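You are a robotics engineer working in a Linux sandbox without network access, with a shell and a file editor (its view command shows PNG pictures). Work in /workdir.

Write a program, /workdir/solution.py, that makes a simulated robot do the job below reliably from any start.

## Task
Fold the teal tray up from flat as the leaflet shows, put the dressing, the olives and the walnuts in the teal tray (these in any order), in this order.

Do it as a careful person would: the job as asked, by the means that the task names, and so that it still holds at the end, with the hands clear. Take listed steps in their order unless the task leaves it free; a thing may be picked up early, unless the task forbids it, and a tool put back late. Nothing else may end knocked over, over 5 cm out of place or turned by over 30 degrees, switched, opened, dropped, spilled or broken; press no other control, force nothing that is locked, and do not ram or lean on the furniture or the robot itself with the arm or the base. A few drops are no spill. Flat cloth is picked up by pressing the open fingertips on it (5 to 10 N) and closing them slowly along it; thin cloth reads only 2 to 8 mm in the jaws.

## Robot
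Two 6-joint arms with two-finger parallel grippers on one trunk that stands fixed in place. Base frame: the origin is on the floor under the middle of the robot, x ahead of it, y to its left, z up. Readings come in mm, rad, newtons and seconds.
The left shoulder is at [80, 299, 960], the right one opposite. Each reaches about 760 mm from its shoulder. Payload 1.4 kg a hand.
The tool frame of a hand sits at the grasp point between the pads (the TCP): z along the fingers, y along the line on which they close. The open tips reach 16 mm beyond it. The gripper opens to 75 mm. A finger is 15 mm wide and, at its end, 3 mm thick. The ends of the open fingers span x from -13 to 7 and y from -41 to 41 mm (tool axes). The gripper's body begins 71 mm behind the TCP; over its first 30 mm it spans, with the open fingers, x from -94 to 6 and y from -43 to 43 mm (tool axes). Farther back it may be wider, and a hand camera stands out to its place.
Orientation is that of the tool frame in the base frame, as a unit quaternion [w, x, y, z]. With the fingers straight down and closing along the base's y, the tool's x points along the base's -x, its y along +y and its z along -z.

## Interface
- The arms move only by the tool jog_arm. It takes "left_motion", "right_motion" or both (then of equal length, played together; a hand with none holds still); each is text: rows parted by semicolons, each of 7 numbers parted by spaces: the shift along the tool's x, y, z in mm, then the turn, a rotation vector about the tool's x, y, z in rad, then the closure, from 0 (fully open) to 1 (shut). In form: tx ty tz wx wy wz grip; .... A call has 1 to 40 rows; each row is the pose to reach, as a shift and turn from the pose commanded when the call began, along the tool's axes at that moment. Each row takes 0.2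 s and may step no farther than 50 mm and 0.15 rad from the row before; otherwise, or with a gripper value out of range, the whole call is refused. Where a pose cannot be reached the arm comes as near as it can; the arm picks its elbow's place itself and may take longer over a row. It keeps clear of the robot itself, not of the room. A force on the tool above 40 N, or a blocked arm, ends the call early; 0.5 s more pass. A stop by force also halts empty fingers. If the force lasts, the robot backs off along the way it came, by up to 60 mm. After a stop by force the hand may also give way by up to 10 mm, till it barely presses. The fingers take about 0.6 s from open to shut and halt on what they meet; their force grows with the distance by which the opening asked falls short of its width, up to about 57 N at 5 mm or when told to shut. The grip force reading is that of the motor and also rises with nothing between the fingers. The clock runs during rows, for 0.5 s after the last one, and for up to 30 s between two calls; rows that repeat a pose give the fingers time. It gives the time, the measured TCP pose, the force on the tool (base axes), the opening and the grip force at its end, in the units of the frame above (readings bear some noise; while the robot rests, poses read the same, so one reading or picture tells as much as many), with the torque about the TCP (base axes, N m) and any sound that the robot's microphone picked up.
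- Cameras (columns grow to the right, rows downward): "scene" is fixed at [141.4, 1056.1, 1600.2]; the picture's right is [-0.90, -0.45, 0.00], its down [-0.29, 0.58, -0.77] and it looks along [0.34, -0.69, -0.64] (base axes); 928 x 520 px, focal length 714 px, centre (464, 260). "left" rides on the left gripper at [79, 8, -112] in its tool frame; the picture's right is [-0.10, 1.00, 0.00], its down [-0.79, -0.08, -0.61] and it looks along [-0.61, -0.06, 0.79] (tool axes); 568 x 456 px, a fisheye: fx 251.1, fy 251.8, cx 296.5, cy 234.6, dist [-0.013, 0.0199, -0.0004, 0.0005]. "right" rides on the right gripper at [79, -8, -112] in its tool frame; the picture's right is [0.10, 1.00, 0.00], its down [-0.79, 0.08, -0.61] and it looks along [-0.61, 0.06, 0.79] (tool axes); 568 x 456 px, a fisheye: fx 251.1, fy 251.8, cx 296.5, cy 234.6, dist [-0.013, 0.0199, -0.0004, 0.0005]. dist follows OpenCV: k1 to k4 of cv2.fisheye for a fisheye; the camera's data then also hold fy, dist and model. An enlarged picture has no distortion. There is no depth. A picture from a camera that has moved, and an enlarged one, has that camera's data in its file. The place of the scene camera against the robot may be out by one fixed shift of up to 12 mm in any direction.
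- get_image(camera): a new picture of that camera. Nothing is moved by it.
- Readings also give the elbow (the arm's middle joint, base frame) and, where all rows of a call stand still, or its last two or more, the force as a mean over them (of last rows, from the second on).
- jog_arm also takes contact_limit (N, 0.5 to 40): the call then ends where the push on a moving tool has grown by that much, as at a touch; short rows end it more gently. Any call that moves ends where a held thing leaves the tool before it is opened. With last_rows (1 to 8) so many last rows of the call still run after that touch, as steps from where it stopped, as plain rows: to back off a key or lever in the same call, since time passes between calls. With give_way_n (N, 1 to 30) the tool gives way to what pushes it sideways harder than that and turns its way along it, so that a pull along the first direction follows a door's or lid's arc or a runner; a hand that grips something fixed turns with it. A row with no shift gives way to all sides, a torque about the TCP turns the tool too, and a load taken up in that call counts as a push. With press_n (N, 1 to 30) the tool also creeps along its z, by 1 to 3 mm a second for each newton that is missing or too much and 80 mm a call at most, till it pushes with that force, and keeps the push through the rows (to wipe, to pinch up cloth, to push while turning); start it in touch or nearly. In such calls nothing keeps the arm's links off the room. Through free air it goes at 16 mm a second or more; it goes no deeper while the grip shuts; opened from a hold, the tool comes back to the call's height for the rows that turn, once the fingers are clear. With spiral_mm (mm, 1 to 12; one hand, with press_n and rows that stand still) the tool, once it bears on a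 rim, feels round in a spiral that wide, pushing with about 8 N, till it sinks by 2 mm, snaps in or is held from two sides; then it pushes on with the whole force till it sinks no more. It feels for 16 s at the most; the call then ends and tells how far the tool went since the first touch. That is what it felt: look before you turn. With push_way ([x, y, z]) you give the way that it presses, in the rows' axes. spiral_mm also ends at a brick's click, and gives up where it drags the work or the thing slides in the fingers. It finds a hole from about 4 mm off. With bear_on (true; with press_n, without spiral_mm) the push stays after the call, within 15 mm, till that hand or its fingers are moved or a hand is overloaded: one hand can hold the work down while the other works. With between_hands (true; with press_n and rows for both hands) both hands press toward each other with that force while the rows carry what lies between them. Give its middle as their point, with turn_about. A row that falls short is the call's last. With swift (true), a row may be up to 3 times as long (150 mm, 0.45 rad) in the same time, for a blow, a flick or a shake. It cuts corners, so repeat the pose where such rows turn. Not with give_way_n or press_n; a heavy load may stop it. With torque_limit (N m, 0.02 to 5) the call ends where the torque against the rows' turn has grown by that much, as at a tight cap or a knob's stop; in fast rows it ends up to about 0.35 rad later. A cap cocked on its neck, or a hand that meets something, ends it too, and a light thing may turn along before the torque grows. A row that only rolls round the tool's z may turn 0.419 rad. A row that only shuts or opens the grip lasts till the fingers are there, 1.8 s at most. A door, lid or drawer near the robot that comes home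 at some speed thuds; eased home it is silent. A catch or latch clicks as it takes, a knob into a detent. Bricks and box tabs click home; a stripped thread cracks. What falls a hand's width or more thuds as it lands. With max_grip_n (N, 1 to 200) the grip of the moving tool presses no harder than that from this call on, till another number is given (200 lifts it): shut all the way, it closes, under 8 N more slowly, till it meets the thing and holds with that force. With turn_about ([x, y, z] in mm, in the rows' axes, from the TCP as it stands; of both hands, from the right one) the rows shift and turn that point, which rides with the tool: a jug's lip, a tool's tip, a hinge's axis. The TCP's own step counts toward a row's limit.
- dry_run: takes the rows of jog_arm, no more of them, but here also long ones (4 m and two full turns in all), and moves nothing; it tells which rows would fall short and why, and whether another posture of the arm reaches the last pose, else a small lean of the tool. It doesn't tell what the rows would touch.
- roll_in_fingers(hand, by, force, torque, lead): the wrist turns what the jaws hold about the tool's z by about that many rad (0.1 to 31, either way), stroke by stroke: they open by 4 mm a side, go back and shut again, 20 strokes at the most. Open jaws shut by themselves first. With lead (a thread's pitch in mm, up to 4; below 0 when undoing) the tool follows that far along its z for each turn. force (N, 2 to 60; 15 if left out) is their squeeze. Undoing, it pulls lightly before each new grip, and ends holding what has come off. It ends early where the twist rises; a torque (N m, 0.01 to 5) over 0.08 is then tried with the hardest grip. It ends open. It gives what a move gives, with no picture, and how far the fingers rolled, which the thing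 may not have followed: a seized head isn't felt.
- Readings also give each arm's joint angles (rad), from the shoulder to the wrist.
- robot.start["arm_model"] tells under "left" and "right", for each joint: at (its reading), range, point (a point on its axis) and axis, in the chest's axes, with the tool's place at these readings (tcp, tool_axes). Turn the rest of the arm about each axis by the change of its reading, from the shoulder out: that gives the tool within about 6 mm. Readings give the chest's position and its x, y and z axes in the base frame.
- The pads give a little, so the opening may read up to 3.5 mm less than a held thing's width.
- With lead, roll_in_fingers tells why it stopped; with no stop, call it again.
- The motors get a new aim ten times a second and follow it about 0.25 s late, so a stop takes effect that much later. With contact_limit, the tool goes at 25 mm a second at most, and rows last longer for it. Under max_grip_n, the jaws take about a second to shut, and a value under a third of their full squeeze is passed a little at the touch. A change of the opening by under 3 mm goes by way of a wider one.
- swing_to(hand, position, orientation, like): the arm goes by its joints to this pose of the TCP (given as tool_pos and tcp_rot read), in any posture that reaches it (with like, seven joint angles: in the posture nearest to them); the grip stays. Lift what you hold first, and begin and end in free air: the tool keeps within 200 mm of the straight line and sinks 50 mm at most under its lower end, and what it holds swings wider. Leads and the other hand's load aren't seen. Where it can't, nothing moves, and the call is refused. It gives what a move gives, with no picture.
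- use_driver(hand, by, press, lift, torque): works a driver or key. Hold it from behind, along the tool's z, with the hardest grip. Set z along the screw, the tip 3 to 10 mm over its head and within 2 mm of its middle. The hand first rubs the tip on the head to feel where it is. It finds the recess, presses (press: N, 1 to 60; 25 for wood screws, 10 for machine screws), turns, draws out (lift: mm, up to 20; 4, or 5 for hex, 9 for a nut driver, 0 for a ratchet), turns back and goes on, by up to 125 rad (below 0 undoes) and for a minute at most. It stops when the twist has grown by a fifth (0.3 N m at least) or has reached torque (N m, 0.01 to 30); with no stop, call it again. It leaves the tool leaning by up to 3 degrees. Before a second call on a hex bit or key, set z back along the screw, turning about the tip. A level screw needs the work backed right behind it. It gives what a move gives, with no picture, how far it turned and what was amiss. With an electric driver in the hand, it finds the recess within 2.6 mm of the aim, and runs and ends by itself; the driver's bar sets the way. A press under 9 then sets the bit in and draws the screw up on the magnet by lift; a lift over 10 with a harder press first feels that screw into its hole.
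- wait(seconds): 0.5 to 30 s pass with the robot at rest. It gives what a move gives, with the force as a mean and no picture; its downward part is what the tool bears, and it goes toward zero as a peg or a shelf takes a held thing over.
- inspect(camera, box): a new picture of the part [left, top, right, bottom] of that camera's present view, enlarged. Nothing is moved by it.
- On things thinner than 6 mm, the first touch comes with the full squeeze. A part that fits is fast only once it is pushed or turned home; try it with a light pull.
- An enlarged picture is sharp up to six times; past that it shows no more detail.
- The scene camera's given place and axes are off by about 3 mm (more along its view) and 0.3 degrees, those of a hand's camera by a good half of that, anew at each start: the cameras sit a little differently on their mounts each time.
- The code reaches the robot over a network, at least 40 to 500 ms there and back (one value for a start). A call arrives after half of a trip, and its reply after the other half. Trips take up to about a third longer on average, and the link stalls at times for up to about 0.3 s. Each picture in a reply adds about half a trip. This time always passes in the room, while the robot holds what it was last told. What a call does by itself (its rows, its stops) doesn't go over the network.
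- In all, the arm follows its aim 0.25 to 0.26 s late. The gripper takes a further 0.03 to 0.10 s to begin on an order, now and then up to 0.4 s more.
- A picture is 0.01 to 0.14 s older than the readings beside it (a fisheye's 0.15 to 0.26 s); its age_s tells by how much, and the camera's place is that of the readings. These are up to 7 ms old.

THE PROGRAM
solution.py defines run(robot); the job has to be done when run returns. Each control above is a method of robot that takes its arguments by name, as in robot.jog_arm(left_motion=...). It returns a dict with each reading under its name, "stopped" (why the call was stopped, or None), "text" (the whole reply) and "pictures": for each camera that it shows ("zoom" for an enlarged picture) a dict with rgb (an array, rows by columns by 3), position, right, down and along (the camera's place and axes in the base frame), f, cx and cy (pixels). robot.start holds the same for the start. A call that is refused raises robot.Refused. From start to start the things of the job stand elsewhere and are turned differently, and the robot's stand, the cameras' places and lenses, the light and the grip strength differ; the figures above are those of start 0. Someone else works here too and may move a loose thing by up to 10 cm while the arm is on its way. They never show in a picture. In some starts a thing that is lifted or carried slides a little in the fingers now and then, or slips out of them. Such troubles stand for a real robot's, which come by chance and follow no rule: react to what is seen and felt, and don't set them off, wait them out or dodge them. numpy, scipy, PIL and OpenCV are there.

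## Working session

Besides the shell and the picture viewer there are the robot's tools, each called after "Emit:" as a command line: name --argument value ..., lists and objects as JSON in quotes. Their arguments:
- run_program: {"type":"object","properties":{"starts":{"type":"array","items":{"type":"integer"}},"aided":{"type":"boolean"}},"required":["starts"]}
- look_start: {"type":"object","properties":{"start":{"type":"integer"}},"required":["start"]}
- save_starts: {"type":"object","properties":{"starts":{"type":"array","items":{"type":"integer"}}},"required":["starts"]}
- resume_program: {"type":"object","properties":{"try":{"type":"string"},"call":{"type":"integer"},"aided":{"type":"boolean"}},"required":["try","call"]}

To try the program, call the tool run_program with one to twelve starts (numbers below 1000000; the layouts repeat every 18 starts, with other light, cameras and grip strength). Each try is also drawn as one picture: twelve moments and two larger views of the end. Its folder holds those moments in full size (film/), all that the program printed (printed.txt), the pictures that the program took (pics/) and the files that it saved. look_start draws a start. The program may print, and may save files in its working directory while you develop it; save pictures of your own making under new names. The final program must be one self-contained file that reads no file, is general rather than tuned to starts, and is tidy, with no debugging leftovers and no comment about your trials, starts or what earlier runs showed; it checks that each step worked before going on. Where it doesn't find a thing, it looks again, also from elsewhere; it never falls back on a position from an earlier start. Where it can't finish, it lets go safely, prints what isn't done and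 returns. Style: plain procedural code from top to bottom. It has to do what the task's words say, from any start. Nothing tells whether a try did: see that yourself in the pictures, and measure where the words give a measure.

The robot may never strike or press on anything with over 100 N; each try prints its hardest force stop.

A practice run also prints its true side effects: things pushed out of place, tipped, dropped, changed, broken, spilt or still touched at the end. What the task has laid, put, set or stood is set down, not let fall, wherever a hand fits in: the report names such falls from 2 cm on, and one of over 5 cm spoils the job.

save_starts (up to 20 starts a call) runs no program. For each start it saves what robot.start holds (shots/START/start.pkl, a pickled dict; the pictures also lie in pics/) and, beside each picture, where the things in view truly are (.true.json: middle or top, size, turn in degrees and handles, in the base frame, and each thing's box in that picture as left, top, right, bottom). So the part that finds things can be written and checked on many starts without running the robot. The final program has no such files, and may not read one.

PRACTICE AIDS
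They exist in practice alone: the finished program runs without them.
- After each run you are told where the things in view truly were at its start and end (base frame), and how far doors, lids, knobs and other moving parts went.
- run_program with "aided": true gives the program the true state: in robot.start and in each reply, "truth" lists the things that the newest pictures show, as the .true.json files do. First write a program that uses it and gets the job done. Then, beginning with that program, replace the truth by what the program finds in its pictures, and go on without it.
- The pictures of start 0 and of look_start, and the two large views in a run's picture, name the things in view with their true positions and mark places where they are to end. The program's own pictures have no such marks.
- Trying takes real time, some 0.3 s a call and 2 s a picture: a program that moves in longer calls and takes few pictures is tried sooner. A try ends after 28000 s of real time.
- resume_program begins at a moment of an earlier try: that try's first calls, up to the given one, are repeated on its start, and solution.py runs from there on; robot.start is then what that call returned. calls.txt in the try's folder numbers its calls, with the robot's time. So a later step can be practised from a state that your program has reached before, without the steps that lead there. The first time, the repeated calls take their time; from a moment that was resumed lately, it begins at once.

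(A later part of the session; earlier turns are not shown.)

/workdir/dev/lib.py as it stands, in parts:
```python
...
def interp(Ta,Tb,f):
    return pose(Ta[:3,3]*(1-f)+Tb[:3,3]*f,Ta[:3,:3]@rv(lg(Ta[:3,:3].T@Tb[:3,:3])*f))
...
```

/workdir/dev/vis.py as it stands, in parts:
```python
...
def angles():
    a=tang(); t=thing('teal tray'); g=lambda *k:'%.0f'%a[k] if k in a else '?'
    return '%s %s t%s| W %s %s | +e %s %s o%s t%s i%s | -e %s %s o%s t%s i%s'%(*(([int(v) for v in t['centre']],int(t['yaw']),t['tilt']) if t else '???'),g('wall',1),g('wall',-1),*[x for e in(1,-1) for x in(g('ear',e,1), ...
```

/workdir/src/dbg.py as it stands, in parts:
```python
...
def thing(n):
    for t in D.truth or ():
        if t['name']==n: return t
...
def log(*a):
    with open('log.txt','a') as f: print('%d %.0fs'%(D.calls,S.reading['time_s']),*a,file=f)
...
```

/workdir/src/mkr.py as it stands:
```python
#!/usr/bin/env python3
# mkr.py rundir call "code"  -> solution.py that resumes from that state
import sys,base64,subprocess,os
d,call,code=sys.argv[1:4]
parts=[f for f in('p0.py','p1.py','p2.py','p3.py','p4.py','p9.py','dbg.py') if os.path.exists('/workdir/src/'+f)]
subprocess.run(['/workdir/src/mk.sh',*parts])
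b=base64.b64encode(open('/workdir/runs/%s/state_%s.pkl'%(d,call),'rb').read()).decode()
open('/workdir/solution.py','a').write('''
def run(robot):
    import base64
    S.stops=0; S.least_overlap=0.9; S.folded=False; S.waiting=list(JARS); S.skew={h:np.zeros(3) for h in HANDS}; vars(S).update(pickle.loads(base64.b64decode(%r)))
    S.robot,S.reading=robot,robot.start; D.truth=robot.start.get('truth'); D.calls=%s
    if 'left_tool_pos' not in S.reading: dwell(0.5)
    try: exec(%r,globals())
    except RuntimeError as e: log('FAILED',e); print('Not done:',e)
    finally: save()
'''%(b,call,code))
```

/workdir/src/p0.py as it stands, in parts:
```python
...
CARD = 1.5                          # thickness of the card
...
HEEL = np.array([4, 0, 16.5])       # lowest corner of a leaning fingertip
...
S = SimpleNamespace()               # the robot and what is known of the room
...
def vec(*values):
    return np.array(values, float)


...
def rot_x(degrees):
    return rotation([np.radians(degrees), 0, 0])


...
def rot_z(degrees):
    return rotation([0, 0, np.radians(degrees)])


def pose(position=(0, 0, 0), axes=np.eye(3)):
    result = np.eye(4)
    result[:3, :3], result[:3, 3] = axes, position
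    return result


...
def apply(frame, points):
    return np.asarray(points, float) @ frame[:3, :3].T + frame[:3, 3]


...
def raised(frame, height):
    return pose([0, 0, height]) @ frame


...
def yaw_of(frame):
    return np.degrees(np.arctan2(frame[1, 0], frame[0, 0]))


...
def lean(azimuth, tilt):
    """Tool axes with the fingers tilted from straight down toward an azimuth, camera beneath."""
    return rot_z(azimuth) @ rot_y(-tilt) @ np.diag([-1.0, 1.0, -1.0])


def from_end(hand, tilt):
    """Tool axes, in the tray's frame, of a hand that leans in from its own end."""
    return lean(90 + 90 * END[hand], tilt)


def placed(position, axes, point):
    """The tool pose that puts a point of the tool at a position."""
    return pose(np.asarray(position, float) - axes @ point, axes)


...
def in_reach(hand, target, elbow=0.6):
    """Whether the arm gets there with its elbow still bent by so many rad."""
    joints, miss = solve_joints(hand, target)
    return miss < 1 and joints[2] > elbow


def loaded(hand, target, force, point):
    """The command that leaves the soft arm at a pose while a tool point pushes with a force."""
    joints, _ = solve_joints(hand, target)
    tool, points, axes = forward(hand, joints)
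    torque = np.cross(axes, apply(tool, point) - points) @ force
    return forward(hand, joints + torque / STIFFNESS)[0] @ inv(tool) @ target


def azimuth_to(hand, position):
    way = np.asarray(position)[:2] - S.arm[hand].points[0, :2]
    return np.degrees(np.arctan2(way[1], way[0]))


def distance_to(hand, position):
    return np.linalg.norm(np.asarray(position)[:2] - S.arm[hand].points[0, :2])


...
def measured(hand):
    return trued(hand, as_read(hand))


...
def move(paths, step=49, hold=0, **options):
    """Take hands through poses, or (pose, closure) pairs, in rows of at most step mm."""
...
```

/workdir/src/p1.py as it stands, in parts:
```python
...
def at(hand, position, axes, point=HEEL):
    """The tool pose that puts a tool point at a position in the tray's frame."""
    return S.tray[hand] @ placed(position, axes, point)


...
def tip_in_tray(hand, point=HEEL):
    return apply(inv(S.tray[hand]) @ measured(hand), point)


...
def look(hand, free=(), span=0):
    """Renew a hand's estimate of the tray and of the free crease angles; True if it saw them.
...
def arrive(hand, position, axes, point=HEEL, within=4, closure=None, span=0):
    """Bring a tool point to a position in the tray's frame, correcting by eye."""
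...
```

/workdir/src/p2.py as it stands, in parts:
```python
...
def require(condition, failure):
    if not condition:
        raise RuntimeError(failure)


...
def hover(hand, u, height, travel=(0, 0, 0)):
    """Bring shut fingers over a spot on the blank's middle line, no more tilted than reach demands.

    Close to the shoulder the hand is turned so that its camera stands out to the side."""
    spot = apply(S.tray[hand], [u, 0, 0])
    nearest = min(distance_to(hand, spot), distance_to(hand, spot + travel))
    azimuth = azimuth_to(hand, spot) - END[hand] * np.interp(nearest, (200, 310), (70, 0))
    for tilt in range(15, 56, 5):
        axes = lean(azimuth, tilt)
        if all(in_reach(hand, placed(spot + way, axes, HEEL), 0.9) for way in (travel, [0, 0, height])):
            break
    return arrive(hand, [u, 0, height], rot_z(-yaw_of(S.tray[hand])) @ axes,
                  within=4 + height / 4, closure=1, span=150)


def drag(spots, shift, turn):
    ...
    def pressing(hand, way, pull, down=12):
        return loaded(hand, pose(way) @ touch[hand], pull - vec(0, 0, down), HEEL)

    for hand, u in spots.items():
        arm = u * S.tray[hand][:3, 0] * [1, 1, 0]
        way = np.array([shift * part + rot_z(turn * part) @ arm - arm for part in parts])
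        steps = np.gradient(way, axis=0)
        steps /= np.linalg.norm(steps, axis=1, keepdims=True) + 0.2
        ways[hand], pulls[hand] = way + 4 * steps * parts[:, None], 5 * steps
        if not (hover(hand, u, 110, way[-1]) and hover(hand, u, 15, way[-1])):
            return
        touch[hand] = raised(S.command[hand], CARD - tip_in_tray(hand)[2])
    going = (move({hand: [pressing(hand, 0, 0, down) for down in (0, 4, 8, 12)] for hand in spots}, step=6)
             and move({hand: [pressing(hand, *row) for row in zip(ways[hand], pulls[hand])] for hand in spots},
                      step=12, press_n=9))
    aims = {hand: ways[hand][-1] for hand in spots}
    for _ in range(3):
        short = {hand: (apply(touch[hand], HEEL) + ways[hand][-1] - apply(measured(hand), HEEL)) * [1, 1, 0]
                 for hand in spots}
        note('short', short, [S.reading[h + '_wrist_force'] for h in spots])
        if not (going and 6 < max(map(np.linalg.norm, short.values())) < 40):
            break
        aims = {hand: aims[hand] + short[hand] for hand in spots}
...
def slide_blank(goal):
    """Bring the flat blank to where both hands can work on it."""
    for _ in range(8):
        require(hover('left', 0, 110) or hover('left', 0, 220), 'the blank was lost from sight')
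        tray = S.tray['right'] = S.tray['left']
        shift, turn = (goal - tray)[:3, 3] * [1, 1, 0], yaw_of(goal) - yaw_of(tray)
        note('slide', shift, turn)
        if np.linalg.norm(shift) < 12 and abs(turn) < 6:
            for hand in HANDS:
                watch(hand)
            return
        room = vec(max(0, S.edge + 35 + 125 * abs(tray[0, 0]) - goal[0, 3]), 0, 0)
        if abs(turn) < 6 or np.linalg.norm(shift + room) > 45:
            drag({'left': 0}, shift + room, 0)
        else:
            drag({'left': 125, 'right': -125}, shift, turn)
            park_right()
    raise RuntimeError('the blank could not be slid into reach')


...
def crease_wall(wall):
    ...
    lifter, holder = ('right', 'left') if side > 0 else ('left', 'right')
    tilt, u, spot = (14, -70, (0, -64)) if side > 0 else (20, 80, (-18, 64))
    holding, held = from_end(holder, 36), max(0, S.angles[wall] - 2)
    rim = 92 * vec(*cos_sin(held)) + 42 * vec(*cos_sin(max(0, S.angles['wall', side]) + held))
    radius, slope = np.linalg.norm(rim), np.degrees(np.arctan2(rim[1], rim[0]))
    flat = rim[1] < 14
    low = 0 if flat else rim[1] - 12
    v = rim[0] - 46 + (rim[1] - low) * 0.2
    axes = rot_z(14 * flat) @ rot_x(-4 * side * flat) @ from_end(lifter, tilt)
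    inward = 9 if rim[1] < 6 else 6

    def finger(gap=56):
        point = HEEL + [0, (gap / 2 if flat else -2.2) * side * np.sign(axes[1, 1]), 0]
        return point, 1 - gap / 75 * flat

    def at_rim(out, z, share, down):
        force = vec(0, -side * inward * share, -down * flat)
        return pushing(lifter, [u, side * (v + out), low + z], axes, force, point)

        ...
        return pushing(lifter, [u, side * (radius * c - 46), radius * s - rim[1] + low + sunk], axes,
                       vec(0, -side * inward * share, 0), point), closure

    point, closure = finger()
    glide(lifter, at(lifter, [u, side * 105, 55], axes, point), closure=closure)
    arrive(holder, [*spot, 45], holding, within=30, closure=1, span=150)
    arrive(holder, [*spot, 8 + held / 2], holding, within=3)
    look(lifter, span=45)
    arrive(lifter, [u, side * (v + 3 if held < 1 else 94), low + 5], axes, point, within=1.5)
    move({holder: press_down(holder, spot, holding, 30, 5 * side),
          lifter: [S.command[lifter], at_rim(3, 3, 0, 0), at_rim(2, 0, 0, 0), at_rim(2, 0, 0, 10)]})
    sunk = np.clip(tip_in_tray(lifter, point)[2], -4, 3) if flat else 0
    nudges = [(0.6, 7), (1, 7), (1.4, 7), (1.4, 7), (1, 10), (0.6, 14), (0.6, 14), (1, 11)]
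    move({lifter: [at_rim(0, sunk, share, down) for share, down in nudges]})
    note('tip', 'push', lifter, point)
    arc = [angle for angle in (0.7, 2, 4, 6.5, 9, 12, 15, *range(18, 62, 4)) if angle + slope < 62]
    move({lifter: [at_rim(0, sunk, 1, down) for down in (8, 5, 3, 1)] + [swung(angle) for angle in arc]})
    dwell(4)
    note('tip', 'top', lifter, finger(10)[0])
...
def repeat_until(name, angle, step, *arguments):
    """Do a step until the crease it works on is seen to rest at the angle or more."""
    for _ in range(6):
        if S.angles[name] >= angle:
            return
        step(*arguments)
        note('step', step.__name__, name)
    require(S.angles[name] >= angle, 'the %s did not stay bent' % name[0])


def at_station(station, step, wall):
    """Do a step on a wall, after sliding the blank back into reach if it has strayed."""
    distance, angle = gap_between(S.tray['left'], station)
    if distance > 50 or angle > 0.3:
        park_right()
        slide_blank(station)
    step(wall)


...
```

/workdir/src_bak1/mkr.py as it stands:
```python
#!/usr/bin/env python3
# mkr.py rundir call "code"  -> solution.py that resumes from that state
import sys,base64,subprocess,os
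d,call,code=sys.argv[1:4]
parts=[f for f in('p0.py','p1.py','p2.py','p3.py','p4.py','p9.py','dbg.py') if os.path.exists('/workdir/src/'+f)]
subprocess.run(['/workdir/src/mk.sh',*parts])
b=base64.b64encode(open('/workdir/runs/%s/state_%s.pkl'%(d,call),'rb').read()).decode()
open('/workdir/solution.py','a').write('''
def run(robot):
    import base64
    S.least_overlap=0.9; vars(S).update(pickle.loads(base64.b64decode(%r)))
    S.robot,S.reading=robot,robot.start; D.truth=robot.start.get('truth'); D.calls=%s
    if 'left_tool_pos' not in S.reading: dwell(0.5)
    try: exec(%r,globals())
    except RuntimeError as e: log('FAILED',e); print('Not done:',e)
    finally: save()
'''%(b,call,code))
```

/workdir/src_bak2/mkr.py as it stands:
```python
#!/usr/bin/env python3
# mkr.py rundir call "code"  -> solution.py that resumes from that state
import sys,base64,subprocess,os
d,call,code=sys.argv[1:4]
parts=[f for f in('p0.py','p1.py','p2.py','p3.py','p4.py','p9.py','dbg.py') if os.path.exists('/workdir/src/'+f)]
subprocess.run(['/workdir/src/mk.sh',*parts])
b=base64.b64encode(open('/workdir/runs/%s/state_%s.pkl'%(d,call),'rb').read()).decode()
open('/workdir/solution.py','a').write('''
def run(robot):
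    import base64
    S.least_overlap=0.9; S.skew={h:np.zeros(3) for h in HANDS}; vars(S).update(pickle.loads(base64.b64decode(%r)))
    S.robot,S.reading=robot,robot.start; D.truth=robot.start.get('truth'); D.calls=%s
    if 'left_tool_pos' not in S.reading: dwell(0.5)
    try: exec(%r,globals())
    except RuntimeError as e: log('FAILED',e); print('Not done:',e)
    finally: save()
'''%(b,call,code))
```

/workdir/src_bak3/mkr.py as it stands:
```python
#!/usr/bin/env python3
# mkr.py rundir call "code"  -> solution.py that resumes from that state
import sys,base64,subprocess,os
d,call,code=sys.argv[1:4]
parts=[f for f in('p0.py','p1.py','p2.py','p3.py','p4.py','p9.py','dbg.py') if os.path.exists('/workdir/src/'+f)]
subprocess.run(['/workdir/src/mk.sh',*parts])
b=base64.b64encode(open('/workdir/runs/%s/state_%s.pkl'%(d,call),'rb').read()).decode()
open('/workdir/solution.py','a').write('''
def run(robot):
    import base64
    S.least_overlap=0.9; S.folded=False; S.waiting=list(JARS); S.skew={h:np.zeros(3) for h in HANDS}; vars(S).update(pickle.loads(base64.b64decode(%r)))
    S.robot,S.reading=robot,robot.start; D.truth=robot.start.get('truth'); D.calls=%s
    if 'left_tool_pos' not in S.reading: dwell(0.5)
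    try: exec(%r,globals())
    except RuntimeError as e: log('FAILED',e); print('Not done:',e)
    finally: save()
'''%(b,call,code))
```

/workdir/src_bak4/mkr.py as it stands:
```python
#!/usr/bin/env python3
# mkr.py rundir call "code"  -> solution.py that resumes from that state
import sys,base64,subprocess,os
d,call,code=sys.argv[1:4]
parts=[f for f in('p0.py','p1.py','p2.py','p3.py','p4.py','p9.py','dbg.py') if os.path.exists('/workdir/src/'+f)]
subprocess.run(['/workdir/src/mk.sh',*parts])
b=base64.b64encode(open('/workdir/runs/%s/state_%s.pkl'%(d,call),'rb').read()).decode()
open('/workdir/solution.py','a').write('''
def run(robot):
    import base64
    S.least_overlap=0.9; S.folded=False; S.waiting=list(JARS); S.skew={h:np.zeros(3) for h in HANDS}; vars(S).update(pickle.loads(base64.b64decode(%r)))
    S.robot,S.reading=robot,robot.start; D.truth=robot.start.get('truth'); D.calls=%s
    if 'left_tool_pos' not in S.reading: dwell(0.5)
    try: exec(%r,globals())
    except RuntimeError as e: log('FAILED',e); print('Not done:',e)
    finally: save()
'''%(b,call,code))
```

```bash
cd /workdir; awk '$1>=31 && $1<=153' runs/085_start122/log.txt | cut -c1-150 | grep -v "w-=" ; echo; awk '$1>=31 && $1<=60' runs/085_start108/log.txt | cut -c1-150; echo; grep -h " push " runs/085*/log.txt runs/080*/log.txt | cut -c1-100 | grep "push r"
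```

```text
31 49s    look l 197 0.98  d6 [ -3.   7. 111.] [-1. -2.] 
31 49s slide [-1. -0.  0.] -0.31758848798517647 (345 136 y95 t0) W 0 0
33 53s    look l 202 0.98  d5 [76. -4. 86.] [-1. -2.] 
35 58s    look r 200 0.97  d11 [-74.   4.  79.] [1. 2.] 
38 63s    look l 154 0.98  d3 [  0. -62.  47.] [-0. -1.] 
40 65s    look l 142 0.98  d1 [ -1. -63.   7.] [-1. -1.] 
41 65s    look r 148 0.97  d9 [-69.  76.  55.] [2. 3.] 
43 68s    look r 131 0.98  d2 [-64.  65.   7.] [1. 3.] 
45 72s    push r [-66.  55.   1.] c [-69.  59.  -2.] F [-1.  1.  4.] g 55.5 
47 81s    top r [-63.  -7. 122.] c [-64.  -8. 121.] F [-1.  1. -0.] g 9.3 
53 91s STEP ('wall', -1) est W -1 0 |0 0 o0 t0 i0 |0 0 o0 t0 i0 TRUE (345 135 y95 t0) W -0 -0
56 96s    look l 154 0.98  d3 [  3. -60.  46.] [-0. -1.] 
58 98s    look l 143 0.98  d1 [ -1. -66.  10.] [-1. -1.] 
59 98s    look r 152 0.97  d2 [-63.  78.  58.] [0. 3.] 
61 100s    look r 139 0.98  d3 [-63.  65.   8.] [1. 3.] 
63 102s    look r 138 0.98  d0 [-62.  63.   5.] [1. 3.] 
65 104s    look r 136 0.98  d0 [-64.  63.   5.] [1. 3.] 
67 106s    look r 141 0.98  d2 [-64.  64.   8.] [1. 3.] 
69 110s    push r [-67.  56.   2.] c [-69.  59.  -2.] F [ 1. -1.  4.] g 55.8 
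71 120s    top r [-65.  -9. 122.] c [-64.  -8. 121.] F [-2.  3.  0.] g 9.9 
77 129s STEP ('wall', -1) est W -0 0 |0 0 o0 t0 i0 |0 0 o0 t0 i0 TRUE (345 134 y95 t0) W -0 -0
80 134s    look l 152 0.98  d3 [ -1. -60.  46.] [-0. -1.] 
82 136s    look l 144 0.99  d2 [ -1. -65.   8.] [-1. -1.] 
83 136s    look r 146 0.97  d2 [-62.  78.  60.] [1. 3.] 
85 139s    look r 134 0.98  d1 [-62.  65.   7.] [1. 3.] 
87 143s    push r [-70.  68.   0.] c [-69.  59.  -2.] F [ 0.  1. 11.] g 55.8 
89 153s    top r [-64.  -8. 119.] c [-64.  -8. 121.] F [-2.  2.  0.] g 9.6 
95 162s STEP ('wall', -1) est W -1 0 |0 0 o0 t0 i0 |0 0 o0 t0 i0 TRUE (346 134 y95 t0) W 0 -0
98 167s    look l 154 0.98  d3 [  1. -60.  46.] [-1. -1.] 
100 169s    look l 142 0.98  d1 [ -1. -63.   9.] [-1. -1.] 
101 169s    look r 147 0.97  d1 [-64.  75.  56.] [1. 3.] 
103 172s    look r 134 0.98  d2 [-64.  67.   8.] [1. 3.] 
105 174s    look r 135 0.98  d0 [-62.  64.   7.] [1. 3.] 
107 178s    push r [-71.  73.  -0.] c [-69.  59.  -2.] F [-2.  6. 10.] g 56.1 
109 187s    top r [-64.  -7. 120.] c [-64.  -8. 120.] F [-1.  1. -0.] g 9.9 
115 197s STEP ('wall', -1) est W -1 0 |0 0 o0 t0 i0 |0 0 o0 t0 i0 TRUE (346 134 y95 t0) W 0 -0
118 202s    look l 153 0.98  d3 [  0. -61.  46.] [-0. -1.] 
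120 204s    look l 142 0.98  d0 [  1. -64.   8.] [-1. -1.] 
121 204s    look r 150 0.97  d2 [-65.  76.  56.] [1. 3.] 
123 206s    look r 135 0.98  d2 [-62.  65.   8.] [1. 3.] 
125 208s    look r 136 0.98  d1 [-62.  64.   7.] [1. 3.] 
127 212s    push r [-73.  88.  -2.] c [-69.  59.  -3.] F [-3.  9. 12.] g 57.0 
129 222s    top r [-64.  -8. 118.] c [-64.  -8. 120.] F [-2.  1.  0.] g 9.6 
135 232s STEP ('wall', -1) est W -0 0 |0 0 o0 t0 i0 |0 0 o0 t0 i0 TRUE (347 132 y95 t0) W 0 0
138 237s    look l 153 0.98  d2 [ -1. -62.  46.] [-0. -1.] 
140 239s    look l 142 0.98  d1 [ -1. -63.   8.] [-1. -1.] 
141 239s    look r 146 0.97  d1 [-62.  76.  55.] [1. 3.] 
143 241s    look r 135 0.98  d2 [-63.  64.   8.] [1. 3.] 
145 245s    push r [-73.  88.  -3.] c [-69.  59.  -3.] F [-1. 10. 12.] g 56.1 
147 255s    top r [-66.  -1. 116.] c [-64.  -8. 119.] F [-1.  2. -0.] g 9.6 
153 264s STEP ('wall', -1) est W 28 1 |0 0 o0 t0 i0 |0 0 o0 t0 i0 TRUE (350 133 y93 t0) W 30 1

31 50s    look l 223 0.97  d3 [ -0.  -2. 106.] [1. 0.] 
31 50s slide [-3. -3. -0.] 1.8796578629533798 (462 173 y89 t0) W 0 0
34 56s    look l 195 0.98  d4 [65.  0. 84.] [ 1. -0.] 
36 60s    look r 203 0.98  d10 [-79.  -2.  86.] [2. 1.] 
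39 66s    look l 157 0.98  d6 [  6. -68.  46.] [ 1. -1.] 
41 68s    look l 143 0.98  d0 [  0. -63.   9.] [ 1. -1.] 
42 68s    look r 151 0.98  d8 [-68.  80.  54.] [2. 3.] 
44 70s    look r 130 0.98  d3 [-63.  66.   7.] [1. 2.] 
46 72s    look r 134 0.98  d1 [-62.  64.   8.] [1. 2.] 
48 74s    look r 136 0.98  d1 [-64.  65.   4.] [1. 2.] 
50 76s    look r 137 0.98  d0 [-62.  62.   9.] [1. 2.] 
52 80s    push r [-75.  87.  -5.] c [-70.  58.  -8.] F [-3. 10. 10.] g 56.2 
53 85s    elbow r 0.31
53 85s   ! ["right hand out of reach, approached as far as the arm can: row 20 (row 20: the arm can't take that pose from this posture; short by 5.0 m
54 90s    elbow r 0.31
54 90s    top r [-70.  17. 102.] c [-66.   7. 107.] F [-2.  2.  1.] g 10.4 
55 91s    elbow r 0.32
55 91s   ! ["right hand out of reach, approached as far as the arm can: row 1 (row 1: the arm can't take that pose from this posture; short by 6.0 mm 
56 93s    elbow r 0.28
57 95s    elbow r 0.27
60 99s    look l 198 0.98  d30 [66. 14. 82.] [ 1. -1.] w-=32/32 w+=2/1
60 99s STEP ('wall', -1) est W 32 2 |0 0 o0 t0 i0 |0 0 o0 t0 i0 TRUE (488 177 y102 t0) W 32 1

52 80s    push r [-75.  87.  -5.] c [-70.  58.  -8.] F [-3. 10. 10.] g 56.2 
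31 46s    push r [-73.  85.  -1.] c [-69.  56.  -3.] F [-0.  8.  9.] g 56.3 
47 98s    push r [-72.  85.   3.] c [-69.  57.  -1.] F [-3. 10. 10.] g 57.1 
47 81s    push r [-73.  84.  -0.] c [-71.  58.  -5.] F [4. 4. 9.] g 56.8 
45 72s    push r [-66.  55.   1.] c [-69.  59.  -2.] F [-1.  1.  4.] g 55.5 
69 110s    push r [-67.  56.   2.] c [-69.  59.  -2.] F [ 1. -1.  4.] g 55.8 
87 143s    push r [-70.  68.   0.] c [-69.  59.  -2.] F [ 0.  1. 11.] g 55.8 
107 178s    push r [-71.  73.  -0.] c [-69.  59.  -2.] F [-2.  6. 10.] g 56.1 
127 212s    push r [-73.  88.  -2.] c [-69.  59.  -3.] F [-3.  9. 12.] g 57.0 
145 245s    push r [-73.  88.  -3.] c [-69.  59.  -3.] F [-1. 10. 12.] g 56.1 
67 113s    push r [-75.  84.  -6.] c [-69.  57.  -6.] F [-1.  7. 12.] g 56.9 
66 123s    push r [-73.  84.  -0.] c [-72.  58.  -2.] F [-3.  8.  8.] g 56.5 
42 64s    push r [-72.  86.   1.] c [-71.  60.  -1.] F [ 3.  6. 11.] g 57.0 
45 83s    push r [-73.  85.   0.] c [-70.  58.  -2.] F [-2.  8. 11.] g 56.4 
50 83s    push r [-73.  84.  -1.] c [-67.  56.  -5.] F [2. 6. 5.] g 56.7 
60 103s    push r [-71.  86.  -0.] c [-71.  59.  -4.] F [ 2.  7. 15.] g 57.0 
48 77s    push r [-72.  83.   0.] c [-70.  58.  -4.] F [ 1.  6. 11.] g 56.6 
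48 90s    push r [-72.  84.  -0.] c [-68.  57.  -2.] F [ 2.  6. 10.] g 56.4 
53 95s    push r [-74.  87.  -3.] c [-69.  57.  -5.] F [-0.  8.  6.] g 56.6 
48 70s    push r [-72.  84.  -1.] c [-67.  55.  -5.] F [-0.  8. 11.] g 57.0 
46 76s    push r [-72.  86.  -1.] c [-71.  58.  -5.] F [ 2.  7. 13.] g 56.7 
```

```bash
cd /workdir/src; cat > /tmp/exp.py <<'E'
def trial(u,shift,tilt,down,press,swing=None,closure=1,roll=0):
    hand='left'
    hover(hand,u,110)
    spot = apply(S.tray[hand], [u, 0, 0])
    azimuth = azimuth_to(hand, spot) - (np.interp(distance_to(hand,spot), (200, 310), (70, 0)) if swing is None else swing)
    axes=rot_z(-yaw_of(S.tray[hand])) @ lean(azimuth,tilt)@rot_x(roll)
    arrive(hand,[u,0,15],axes,within=7,closure=closure)
    t0=np.r_[thing('teal tray')['centre'][:2],thing('teal tray')['yaw']]
    shift=np.array([*shift,0.0])
    touch=raised(S.command[hand], CARD - tip_in_tray(hand)[2])
    pull=5*shift/np.linalg.norm(shift)
    P=lambda way,pull,down=down: loaded(hand, pose(way) @ touch, pull - vec(0, 0, down), HEEL)
    move({hand:[P(0,0,d) for d in (0,down/3,down*2/3,down)]},step=6)
    p0=apply(measured(hand),HEEL); F0=np.array(S.reading[hand+'_wrist_force']); z0=tip_in_tray(hand)[2]
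    move({hand:[P(shift*k,pull) for k in np.linspace(0,1,7)]},step=12,**({'press_n':press} if press else {}))
    p1=apply(measured(hand),HEEL); F1=np.array(S.reading[hand+'_wrist_force'])
    move({hand: [placed(p1 + [0, 0, z], touch[:3, :3], HEEL) for z in (8, 25, 90)]}, step=20)
    look(hand,span=150)
    t1=np.r_[thing('teal tray')['centre'][:2],thing('teal tray')['yaw']]
    log('TRIAL',u,shift,'tilt',tilt,'down',down,'press',press,'cl',closure,'roll',roll,'z0 %.0f'%z0,'finger',p1-p0,'tray',t1-t0,'F',F0,F1)
for k in (dict(tilt=15,down=12,press=9),dict(tilt=15,down=12,press=0),dict(tilt=15,down=22,press=0),dict(tilt=3,down=12,press=0),dict(tilt=30,down=12,press=0),dict(tilt=15,down=12,press=0,closure=0.6),dict(tilt=15,down=6,press=0)):
    for s in ((40,0),(-40,0)): trial(0,s,**k)
E
python3 mkr.py 085_start113 42 "$(cat /tmp/exp.py)"
```

```text
(no output)
```

Emit:
resume_program --try "085_start113" --call 42 --aided true

```text
start 113: the program ran to its end; ended at 221 s after 112 calls; force stops 2, the hardest at 40 N; side effects: none; picture: runs/086_start113/film.png
truly, at the start (base frame, mm): teal tray middle [330.0, 266.0, 741.0], turned 109.0 degrees; dressing middle [367.0, -253.0, 796.0], turned 149.0 degrees; teal tray inside top [326.0, 264.0, 742.0], turned 109.0 degrees; olives middle [338.0, -179.0, 790.0], turned 157.0 degrees; walnuts middle [309.0, -104.0, 783.0], turned 165.0 degrees; prep board middle [338.0, -179.0, 746.0], turned -159.0 degrees; teal tray left back ear middle [309.0, 128.0, 741.0], turned to 0.0 degrees (shut 90.0, open 0.0); teal tray back wall middle [267.0, 243.0, 741.0], turned to -0.0 degrees (shut 90.0, open 0.0); teal tray left inner wall middle [388.0, 102.0, 741.0], turned to -0.0 degrees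 (shut 90.0, open 0.0); teal tray left wall top middle [380.0, 124.0, 741.0], turned to -0.0 degrees (shut 90.0, open 0.0); teal tray right back ear middle [228.0, 359.0, 741.0], turned to 0.0 degrees (shut 90.0, open 0.0); teal tray right outer wall middle [288.0, 385.0, 741.0], turned to 0.0 degrees (shut 90.0, open 0.0); teal tray front wall middle [393.0, 288.0, 741.0], turned to -0.0 degrees (shut 90.0, open 0.0); teal tray left outer wall middle [372.0, 146.0, 741.0], turned to 0.0 degrees (shut 90.0, open 0.0); teal tray right wall top middle [280.0, 407.0, 741.0], turned to -0.0 degrees (shut 90.0, open 0.0); teal tray right front ear middle [351.0, 403.0, 741.0], turned to 0.0 degrees (shut 90.0, open 0.0)
truly, at the end (base frame, mm): teal tray middle [297.0, 157.0, 741.0], turned 103.0 degrees; dressing middle [367.0, -253.0, 796.0], turned 149.0 degrees; teal tray inside top [293.0, 156.0, 742.0], turned 103.0 degrees; olives middle [338.0, -179.0, 790.0], turned 157.0 degrees; walnuts middle [309.0, -104.0, 783.0], turned 165.0 degrees; teal tray back wall middle [232.0, 142.0, 741.0], turned to 0.4 degrees (shut 90.0, open 0.0); teal tray front wall middle [362.0, 172.0, 741.0], turned to 0.4 degrees (shut 90.0, open 0.0); teal tray right outer wall middle [268.0, 281.0, 741.0], turned to 0.1 degrees (shut 90.0, open 0.0); teal tray left outer wall middle [326.0, 33.0, 741.0], turned to 0.2 degrees (shut 90.0, open 0.0); teal tray right back ear middle [205.0, 261.0, 741.0], turned to 0.3 degrees (shut 90.0, open 0.0); teal tray left back ear middle [261.0, 23.0, 741.0], turned to 0.3 degrees (shut 90.0, open 0.0); teal tray right front ear middle [332.0, 291.0, 741.0], turned to 0.5 degrees (shut 90.0, open 0.0); teal tray left front ear middle [388.0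, 52.0, 741.0], turned to 0.7 degrees (shut 90.0, open 0.0); teal tray right wall top middle [263.0, 303.0, 741.0], turned to 0.8 degrees (shut 90.0, open 0.0); teal tray left wall top middle [331.0, 11.0, 741.0], turned to 0.3 degrees (shut 90.0, open 0.0); teal tray right inner wall middle [257.0, 325.0, 742.0], turned to -0.0 degrees (shut 90.0, open 0.0)
truly, parts that move: teal tray left back ear turns from 90 (shut) to 0 (open) degrees: 0 at the start, 0 to 0.3 on the way, 0.3 at the end; teal tray back wall turns from 90 (shut) to 0 (open) degrees: -0 at the start, -0 to 0.5 on the way, 0.4 at the end; teal tray left inner wall turns from 90 (shut) to 0 (open) degrees: -0 at the start, -0 to -0 on the way, -0 at the end; teal tray left wall top turns from 90 (shut) to 0 (open) degrees: -0 at the start, -0 to 0.3 on the way, 0.3 at the end; teal tray right back ear turns from 90 (shut) to 0 (open) degrees: 0 at the start, 0 to 0.4 on the way, 0.3 at the end; teal tray right outer wall turns from 90 (shut) to 0 (open) degrees: 0 at the start, -0.1 to 0.3 on the way, 0.1 at the end; teal tray front wall turns from 90 (shut) to 0 (open) degrees: -0 at the start, -0 to 0.4 on the way, 0.4 at the end; teal tray left outer wall turns from 90 (shut) to 0 (open) degrees: 0 at the start, 0 to 0.2 on the way, 0.2 at the end
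```

```bash
cd /workdir; grep -e TRIAL -e '!' runs/086_start113/log.txt | cut -c1-220
```

```text
50 74s TRIAL 0 [40.  0.  0.] tilt 15 down 12 press 9 cl 1 roll 0 z0 3 finger [42. -1.  1.] tray [12.  0.  1.] F [-2.  1. 21.] [-6.  0.  9.]
58 86s TRIAL 0 [-40.   0.   0.] tilt 15 down 12 press 9 cl 1 roll 0 z0 3 finger [-28.  -2.  -1.] tray [-19.  -1.  -1.] F [-2.  0. 19.] [ 5.  1. 11.]
66 97s TRIAL 0 [40.  0.  0.] tilt 15 down 12 press 0 cl 1 roll 0 z0 3 finger [12.  1.  1.] tray [8. 0. 0.] F [-0.  0. 21.] [-10.   0.  23.]
74 108s TRIAL 0 [-40.   0.   0.] tilt 15 down 12 press 0 cl 1 roll 0 z0 2 finger [-25.  -1.  -2.] tray [-18.  -1.   0.] F [-1.  0. 21.] [8. 0. 7.]
82 120s TRIAL 0 [40.  0.  0.] tilt 15 down 22 press 0 cl 1 roll 0 z0 2 finger [ 4. -1.  2.] tray [1. 0. 0.] F [-2. -0. 28.] [-10.  -2.  32.]
90 131s TRIAL 0 [-40.   0.   0.] tilt 15 down 22 press 0 cl 1 roll 0 z0 2 finger [-21.  -2.  -1.] tray [-14.  -2.   0.] F [-2.  1. 28.] [ 7.  0. 13.]
98 142s TRIAL 0 [40.  0.  0.] tilt 3 down 12 press 0 cl 1 roll 0 z0 3 finger [28.  2.  1.] tray [23.  2.  1.] F [ 2. -1. 20.] [-8.  0. 16.]
106 154s TRIAL 0 [-40.   0.   0.] tilt 3 down 12 press 0 cl 1 roll 0 z0 3 finger [-16.  -1.  -2.] tray [-11.  -2.   0.] F [ 2. -2. 17.] [ 8.  1. 18.]
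112 163s   ! ['stopped in row 7 (left hand): the force on the tool passed its limit at 40 N (the readings are from after the stop); the commanded pose is now the mea']
114 165s TRIAL 0 [40.  0.  0.] tilt 30 down 12 press 0 cl 1 roll 0 z0 2 finger [15. -3.  2.] tray [12. -3.  0.] F [-4.  3. 25.] [-1.  0.  2.]
120 174s   ! ["left hand out of reach, approached as far as the arm can: row 5 (row 5: the arm would meet the robot's body; short by 5.0 mm and 0.0 rad)"]
122 176s TRIAL 0 [-40.   0.   0.] tilt 30 down 12 press 0 cl 1 roll 0 z0 2 finger [-8. -0. -1.] tray [-5.  0.  0.] F [-5.  3. 26.] [ 5.  1. 10.]
128 185s   ! ['stopped in row 7 (left hand): the force on the tool passed its limit at 40 N (the readings are from after the stop); the commanded pose is now the mea']
130 187s TRIAL 0 [40.  0.  0.] tilt 15 down 12 press 0 cl 0.6 roll 0 z0 3 finger [ 1. -0.  3.] tray [0. 1. 0.] F [-2. -1. 21.] [-1. -0.  2.]
138 198s TRIAL 0 [-40.   0.   0.] tilt 15 down 12 press 0 cl 0.6 roll 0 z0 3 finger [-26.  -4.  -1.] tray [-15.  -3.   0.] F [-1.  1. 22.] [ 5.  1. 13.]
146 209s TRIAL 0 [40.  0.  0.] tilt 15 down 6 press 0 cl 1 roll 0 z0 3 finger [27.  1.  1.] tray [19.  0.  1.] F [-3.  0. 18.] [-8.  0.  6.]
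154 220s TRIAL 0 [-40.   0.   0.] tilt 15 down 6 press 0 cl 1 roll 0 z0 3 finger [-27.  -3.  -1.] tray [-18.  -2.  -1.] F [-0. -0. 17.] [ 5. -1. 10.]
```

```bash
cd /workdir/src; python3 - <<'E'
s=open('/tmp/exp.py').read()
s=s[:s.index('for k in (dict')]+'''
for k in (dict(tilt=15,down=12,press=15),dict(tilt=3,down=12,press=9),dict(tilt=3,down=12,press=15),dict(tilt=30,down=12,press=15),dict(tilt=30,down=12,press=9),dict(tilt=15,down=12,press=20),dict(tilt=15,down=12,press=9)):
    for s in ((45,0),(-45,0)): trial(0,s,**k)
'''
open('/tmp/exp.py','w').write(s)
E
python3 mkr.py 085_start113 42 "$(cat /tmp/exp.py)"
```

```text
(no output)
```

Emit:
resume_program --try "085_start113" --call 42 --aided true

```text
start 113: the program ran to its end; ended at 225 s after 112 calls; force stops 0; side effects: none; picture: runs/087_start113/film.png
truly, at the start (base frame, mm): teal tray middle [330.0, 266.0, 741.0], turned 109.0 degrees; dressing middle [367.0, -253.0, 796.0], turned 149.0 degrees; teal tray inside top [326.0, 264.0, 742.0], turned 109.0 degrees; olives middle [338.0, -179.0, 790.0], turned 157.0 degrees; walnuts middle [309.0, -104.0, 783.0], turned 165.0 degrees; prep board middle [338.0, -179.0, 746.0], turned -159.0 degrees; teal tray left back ear middle [309.0, 128.0, 741.0], turned to 0.0 degrees (shut 90.0, open 0.0); teal tray back wall middle [267.0, 243.0, 741.0], turned to -0.0 degrees (shut 90.0, open 0.0); teal tray left inner wall middle [388.0, 102.0, 741.0], turned to -0.0 degrees (shut 90.0, open 0.0); teal tray left wall top middle [380.0, 124.0, 741.0], turned to -0.0 degrees (shut 90.0, open 0.0); teal tray right back ear middle [228.0, 359.0, 741.0], turned to 0.0 degrees (shut 90.0, open 0.0); teal tray right outer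 wall middle [288.0, 385.0, 741.0], turned to 0.0 degrees (shut 90.0, open 0.0); teal tray front wall middle [393.0, 288.0, 741.0], turned to -0.0 degrees (shut 90.0, open 0.0); teal tray left outer wall middle [372.0, 146.0, 741.0], turned to 0.0 degrees (shut 90.0, open 0.0); teal tray right wall top middle [280.0, 407.0, 741.0], turned to -0.0 degrees (shut 90.0, open 0.0); teal tray right front ear middle [351.0, 403.0, 741.0], turned to 0.0 degrees (shut 90.0, open 0.0)
truly, at the end (base frame, mm): teal tray middle [377.0, 154.0, 741.0], turned 99.0 degrees; dressing middle [367.0, -253.0, 796.0], turned 149.0 degrees; teal tray inside top [373.0, 153.0, 742.0], turned 99.0 degrees; olives middle [338.0, -179.0, 790.0], turned 157.0 degrees; walnuts middle [309.0, -104.0, 783.0], turned 165.0 degrees; teal tray back wall middle [311.0, 143.0, 741.0], turned to 0.5 degrees (shut 90.0, open 0.0); teal tray front wall middle [443.0, 165.0, 741.0], turned to 0.3 degrees (shut 90.0, open 0.0); teal tray right outer wall middle [357.0, 279.0, 741.0], turned to 0.1 degrees (shut 90.0, open 0.0); teal tray left outer wall middle [397.0, 29.0, 741.0], turned to 0.2 degrees (shut 90.0, open 0.0); teal tray right back ear middle [293.0, 265.0, 741.0], turned to 0.4 degrees (shut 90.0, open 0.0); teal tray left back ear middle [332.0, 23.0, 741.0], turned to 0.4 degrees (shut 90.0, open 0.0); teal tray right front ear middle [422.0, 285.0, 741.0], turned to 0.4 degrees (shut 90.0, open 0.0); teal tray left front ear middle [461.0, 43.0, 741.0], turned to 0.5 degrees (shut 90.0, open 0.0); teal tray right wall top middle [353.0, 302.0, 741.0], turned to 0.7 degrees (shut 90.0, open 0.0); teal tray left wall top middle [401.0, 6.0, 741.0], turned to 0.3 degrees (shut 90.0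, open 0.0); teal tray right inner wall middle [349.0, 325.0, 741.0], turned to -0.0 degrees (shut 90.0, open 0.0)
truly, parts that move: teal tray left back ear turns from 90 (shut) to 0 (open) degrees: 0 at the start, 0 to 0.4 on the way, 0.4 at the end; teal tray back wall turns from 90 (shut) to 0 (open) degrees: -0 at the start, -0 to 0.5 on the way, 0.5 at the end; teal tray left inner wall turns from 90 (shut) to 0 (open) degrees: -0 at the start, -0 to -0 on the way, -0 at the end; teal tray left wall top turns from 90 (shut) to 0 (open) degrees: -0 at the start, -0 to 0.3 on the way, 0.3 at the end; teal tray right back ear turns from 90 (shut) to 0 (open) degrees: 0 at the start, 0 to 0.4 on the way, 0.4 at the end; teal tray right outer wall turns from 90 (shut) to 0 (open) degrees: 0 at the start, 0 to 0.3 on the way, 0.1 at the end; teal tray front wall turns from 90 (shut) to 0 (open) degrees: -0 at the start, -0 to 0.3 on the way, 0.3 at the end; teal tray left outer wall turns from 90 (shut) to 0 (open) degrees: 0 at the start, 0 to 0.4 on the way, 0.2 at the end
```

```bash
cd /workdir; grep -e TRIAL -e '!' runs/087_start113/log.txt | cut -c1-220
```

```text
50 74s TRIAL 0 [45.  0.  0.] tilt 15 down 12 press 15 cl 1 roll 0 z0 3 finger [47. -1.  0.] tray [24. -1.  1.] F [-1. -1. 16.] [-4. -0.  9.]
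58 86s TRIAL 0 [-45.   0.   0.] tilt 15 down 12 press 15 cl 1 roll 0 z0 3 finger [-20.  -2.  -3.] tray [-11.  -2.   0.] F [-1. -0. 18.] [ 6.  2. 15.]
66 97s TRIAL 0 [45.  0.  0.] tilt 3 down 12 press 9 cl 1 roll 0 z0 3 finger [54. -2.  0.] tray [38. -1.  1.] F [ 2. -1. 18.] [-4.  1.  7.]
74 108s TRIAL 0 [-45.   0.   0.] tilt 3 down 12 press 9 cl 1 roll 0 z0 3 finger [-41.  -2.   1.] tray [-28.  -1.  -1.] F [ 1. -1. 16.] [ 5. -1.  9.]
82 120s TRIAL 0 [45.  0.  0.] tilt 3 down 12 press 15 cl 1 roll 0 z0 3 finger [38.  0.  0.] tray [29.  1.  1.] F [ 2. -1. 17.] [-5. -0. 12.]
90 131s TRIAL 0 [-45.   0.   0.] tilt 3 down 12 press 15 cl 1 roll 0 z0 3 finger [-29.  -4.  -1.] tray [-20.  -2.  -1.] F [-2.  0. 17.] [ 8.  1. 13.]
98 143s TRIAL 0 [45.  0.  0.] tilt 30 down 12 press 15 cl 1 roll 0 z0 2 finger [49.  3.  2.] tray [25. -2.  0.] F [-7.  3. 27.] [-2. -0.  3.]
106 156s TRIAL 0 [-45.   0.   0.] tilt 30 down 12 press 15 cl 1 roll 0 z0 2 finger [-22.  -2.  -3.] tray [-10.  -3.   1.] F [-4.  1. 22.] [ 5.  1. 13.]
114 167s TRIAL 0 [45.  0.  0.] tilt 30 down 12 press 9 cl 1 roll 0 z0 2 finger [50.  3.  2.] tray [18. -1.  0.] F [-5.  2. 24.] [-2.  0.  3.]
122 179s TRIAL 0 [-45.   0.   0.] tilt 30 down 12 press 9 cl 1 roll 0 z0 2 finger [-31.  -2.  -2.] tray [-18.  -2.   0.] F [-5.  2. 20.] [ 5.  0. 12.]
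130 191s TRIAL 0 [45.  0.  0.] tilt 15 down 12 press 20 cl 1 roll 0 z0 3 finger [34.  0.  1.] tray [25.  0. -1.] F [-0. -0. 19.] [-8.  1. 13.]
138 202s TRIAL 0 [-45.   0.   0.] tilt 15 down 12 press 20 cl 1 roll 0 z0 3 finger [-13.  -2.  -3.] tray [-5. -1.  0.] F [-2.  1. 18.] [ 7.  2. 18.]
146 213s TRIAL 0 [45.  0.  0.] tilt 15 down 12 press 9 cl 1 roll 0 z0 2 finger [53. -1.  1.] tray [13.  2. -4.] F [ 1. -0. 19.] [-1. -1.  5.]
154 224s TRIAL 0 [-45.   0.   0.] tilt 15 down 12 press 9 cl 1 roll 0 z0 3 finger [-33.  -2.  -1.] tray [-25.  -1.   0.] F [-1. -0. 18.] [ 5. -1. 11.]
```

```bash
cd /workdir/src; python3 - <<'E'
def sub(f,a,b,n=1):
    s=open(f).read(); assert s.count(a)>=1,(f,a); 
    if n==1: assert s.count(a)==1,(f,a,s.count(a))
    open(f,'w').write(s.replace(a,b))
sub('p2.py','for tilt in range(15, 56, 5):','for tilt in range(5, 56, 5):')
sub('p2.py','way + 4 * steps * parts[:, None], 5 * steps','way + 7 * steps * parts[:, None], 7 * steps')
sub('p2.py','press_n=9','press_n=15',2)
sub('p2.py','''    for _ in range(8):
        require(hover('left', 0, 110)''','''    for attempt in range(12):
        require(hover('left', 0, 110)''')
sub('p2.py','''        if np.linalg.norm(shift) < 12 and abs(turn) < 6:''','''        leeway = 1 + max(0, attempt - 2) / 6
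        if np.linalg.norm(shift) < 12 * leeway and abs(turn) < 6 * leeway:''')
sub('p2.py',"if abs(turn) < 6 or np.linalg.norm(shift + room) > 45:","if abs(turn) < 6 * leeway or np.linalg.norm(shift + room) > 45:")
sub('p2.py','''    axes = rot_z(14 * flat) @ rot_x(-4 * side * flat) @ from_end(lifter, tilt)
''','''    for tilt in range(tilt, 33, 3):
        axes = rot_z(14 * flat) @ rot_x(-4 * side * flat) @ from_end(lifter, tilt)
        if in_reach(lifter, at(lifter, [u, 0, 120], axes)):
            break
    clear = 5 + min(S.attempt, 3)
''')
sub('p2.py','side * (v + 3 if held < 1 else 94)','side * (v + clear if held < 1 else 96)')
sub('p2.py','[S.command[lifter], at_rim(3, 3, 0, 0), at_rim(2, 0, 0, 0), at_rim(2, 0, 0, 10)]','[S.command[lifter], at_rim(clear, 3, 0, 0), at_rim(clear, 0, 0, 0), at_rim(clear, 0, 0, 10)]')
sub('p2.py','''    for _ in range(6):
        if S.angles[name] >= angle:''','''    for S.attempt in range(8):
        if S.angles[name] >= angle:''')
sub('p2.py','''    if distance > 50 or angle > 0.3:
''','''    stretch = distance_to('right', S.tray['left'][:3, 3]) - max(590, distance_to('right', station[:3, 3]))
    if distance > 50 or angle > 0.3 or stretch > 15:
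''')
sub('mkr.py','S.stops=0;','S.stops=S.attempt=0;')
E
python3 mkr.py 085_start108 31 "
for h in HANDS: watch(h)
st=on_table(461,168,93)
for step, angle in ((crease_wall, 16), (raise_wall, 78)):
    for wall in WALLS:
        repeat_until(wall, angle, at_station, st, step, wall)
"
```

```text
(no output)
```

Emit:
resume_program --try "085_start108" --call 31 --aided true

```text
start 108: the program ran to its end; ended at 211 s after 90 calls; force stops 0; side effects: none; picture: runs/088_start108/film.png
truly, at the start (base frame, mm): teal tray middle [541.0, 275.0, 741.0], turned -98.0 degrees; dressing middle [450.0, -109.0, 796.0], turned 48.0 degrees; teal tray inside top [545.0, 275.0, 742.0], turned -98.0 degrees; olives middle [528.0, -95.0, 790.0], turned 56.0 degrees; walnuts middle [607.0, -81.0, 783.0], turned 64.0 degrees; teal tray right front ear middle [460.0, 163.0, 741.0], turned to 0.0 degrees (shut 90.0, open 0.0); teal tray front wall middle [475.0, 285.0, 741.0], turned to -0.0 degrees (shut 90.0, open 0.0); teal tray right outer wall middle [524.0, 150.0, 741.0], turned to 0.0 degrees (shut 90.0, open 0.0); teal tray right wall top middle [521.0, 127.0, 741.0], turned to -0.0 degrees (shut 90.0, open 0.0); teal tray right inner wall middle [518.0, 104.0, 741.0], turned to -0.0 degrees (shut 90.0, open 0.0); teal tray left front ear middle [494.0, 406.0, 741.0], turned to 0.0 degrees (shut 90.0, open 0.0); teal tray right back ear middle [589.0, 145.0, 741.0], turned to 0.0 degrees (shut 90.0, open 0.0); teal tray back wall middle [608.0, 266.0, 741.0], turned to -0.0 degrees (shut 90.0, open 0.0); teal tray left outer wall middle [559.0, 401.0, 741.0], turned to 0.0 degrees (shut 90.0, open 0.0); teal tray left wall top middle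 [562.0, 424.0, 741.0], turned to -0.0 degrees (shut 90.0, open 0.0); teal tray left inner wall middle [565.0, 447.0, 741.0], turned to -0.0 degrees (shut 90.0, open 0.0)
truly, at the end (base frame, mm): teal tray middle [462.0, 171.0, 741.0], turned -90.0 degrees; dressing middle [450.0, -109.0, 796.0], turned 48.0 degrees; teal tray inside top [466.0, 171.0, 742.0], turned -90.0 degrees; olives middle [528.0, -95.0, 790.0], turned 56.0 degrees; walnuts middle [607.0, -81.0, 783.0], turned 64.0 degrees; teal tray left back ear middle [511.0, 293.0, 760.0], turned to -5.3 degrees (shut 90.0, open 0.0); teal tray left front ear middle [412.0, 293.0, 760.0], turned to -8.2 degrees (shut 90.0, open 0.0); teal tray right front ear middle [413.0, 48.0, 760.0], turned to -8.2 degrees (shut 90.0, open 0.0); teal tray left outer wall middle [462.0, 298.0, 741.0], turned to 0.0 degrees (shut 90.0, open 0.0); teal tray right back ear middle [512.0, 48.0, 760.0], turned to -5.3 degrees (shut 90.0, open 0.0); teal tray right outer wall middle [463.0, 44.0, 741.0], turned to 0.0 degrees (shut 90.0, open 0.0); teal tray back wall middle [510.0, 171.0, 762.0], turned to 86.2 degrees (shut 90.0, open 0.0); teal tray front wall middle [415.0, 170.0, 762.0], turned to 86.7 degrees (shut 90.0, open 0.0); teal tray left wall top middle [462.0, 321.0, 741.0], turned to 0.8 degrees (shut 90.0, open 0.0); teal tray right wall top middle [463.0, 20.0, 741.0], turned to 0.6 degrees (shut 90.0, open 0.0); teal tray left inner wall middle [462.0, 344.0, 741.0], turned to 0.0 degrees (shut 90.0, open 0.0)
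truly, parts that move: teal tray right front ear turns from 90 (shut) to 0 (open) degrees: 0 at the start, -21.4 to 0.8 on the way, -8.2 at the end; teal tray front wall turns from 90 (shut) to 0 (open) degrees: -0 at the start, -0.1 to 146.4 on the way, 86.7 at the end; teal tray right outer wall turns from 90 (shut) to 0 (open) degrees: 0 at the start, -0.1 to 0.9 on the way, 0 at the end; teal tray right wall top turns from 90 (shut) to 0 (open) degrees: -0 at the start, -0 to 0.7 on the way, 0.6 at the end; teal tray right inner wall turns from 90 (shut) to 0 (open) degrees: -0 at the start, -0 to -0 on the way, -0 at the end; teal tray left front ear turns from 90 (shut) to 0 (open) degrees: 0 at the start, -21.4 to 0.4 on the way, -8.2 at the end; teal tray right back ear turns from 90 (shut) to 0 (open) degrees: 0 at the start, -17 to 0.5 on the way, -5.3 at the end; teal tray back wall turns from 90 (shut) to 0 (open) degrees: -0 at the start, -0 to 144.9 on the way, 86.2 at the end
```

```bash
cd /workdir; grep -v ' look ' runs/088_start108/log.txt | cut -c1-180
```

```text
50 77s    push r [-74.  87.  -3.] c [-79.  57.  -9.] F [ 1.  4. 13.] g 56.2 
52 87s    top r [-66.  -5. 117.] c [-67. -10. 119.] F [-2.  3. -1.] g 10.1 
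58 96s STEP ('wall', -1) est W 28 -0 |0 0 o0 t0 i0 |0 0 o0 t0 i0 TRUE (464 172 y91 t0) W 30 0
72 113s    push l [ 80. -79.  10.] c [ 81. -58.   6.] F [ 2. -7.  1.] g 0.0 
74 122s    top l [81. -2. 99.] c [81.  5. 99.] F [ 1. -3. -0.] g 0.0 
80 132s STEP ('wall', 1) est W 39 22 |0 0 o0 t0 i0 |0 0 o0 t0 i0 TRUE (463 171 y90 t0) W 39 24
84 139s    press r [-26.  19.  -6.] c [-64.  30. -38.] F [-1.  1. 22.] g 0.0 
88 146s    80 l [ 56. -40.  27.] c [ 54. -19.  27.] F [ 1. -5. -1.] g 0.0 
89 148s    over l [ 56. -29.  20.] c [58. -4. 17.] F [ 1. -6.  1.] g 0.0 
90 149s    over l [ 56. -25.  21.] c [58.  1. 17.] F [ 1. -6.  2.] g 0.0 
91 151s    over l [ 54. -25.  16.] c [60.  3.  7.] F [ 2. -4.  8.] g 0.0 
92 152s    over l [ 54. -28.  13.] c [60.  3.  3.] F [ 1. -5.  9.] g 0.0 
93 154s    over l [ 54. -27.  13.] c [60.  8.  3.] F [ 1. -6.  8.] g 0.0 
94 162s    top l [ 54. -27.  13.] c [60.  8.  3.] F [ 1. -6.  8.] g 0.0 
101 172s STEP ('wall', -1) est W 88 24 |-5 0 o0 t0 i0 |-5 0 o0 t0 i0 TRUE (462 171 y90 t0) W 86 24
105 178s    press l [21. -9. -2.] c [ 46.  14. -22.] F [ 1. -2. 23.] g 0.0 
111 188s    80 r [-59.  37.  33.] c [-56.  23.  44.] F [-1.  5. -0.] g 0.0 
112 190s    over r [-56.  20.  22.] c [-61.  15.  22.] F [-1.  3.  3.] g 0.0 
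113 193s    over r [-56.  18.  17.] c [-66.  20.   8.] F [-2.  5.  8.] g 0.0 
114 200s    top r [-56.  18.  17.] c [-66.  20.   8.] F [-1.  3.  7.] g 0.0 
121 210s STEP ('wall', 1) est W 88 87 |-5 -8 o0 t0 i0 |-5 -8 o0 t0 i0 TRUE (462 171 y90 t0) W 86 87 |-5 -8 o0 t1 i0 |-5 -8 o0 t1 i-0
```

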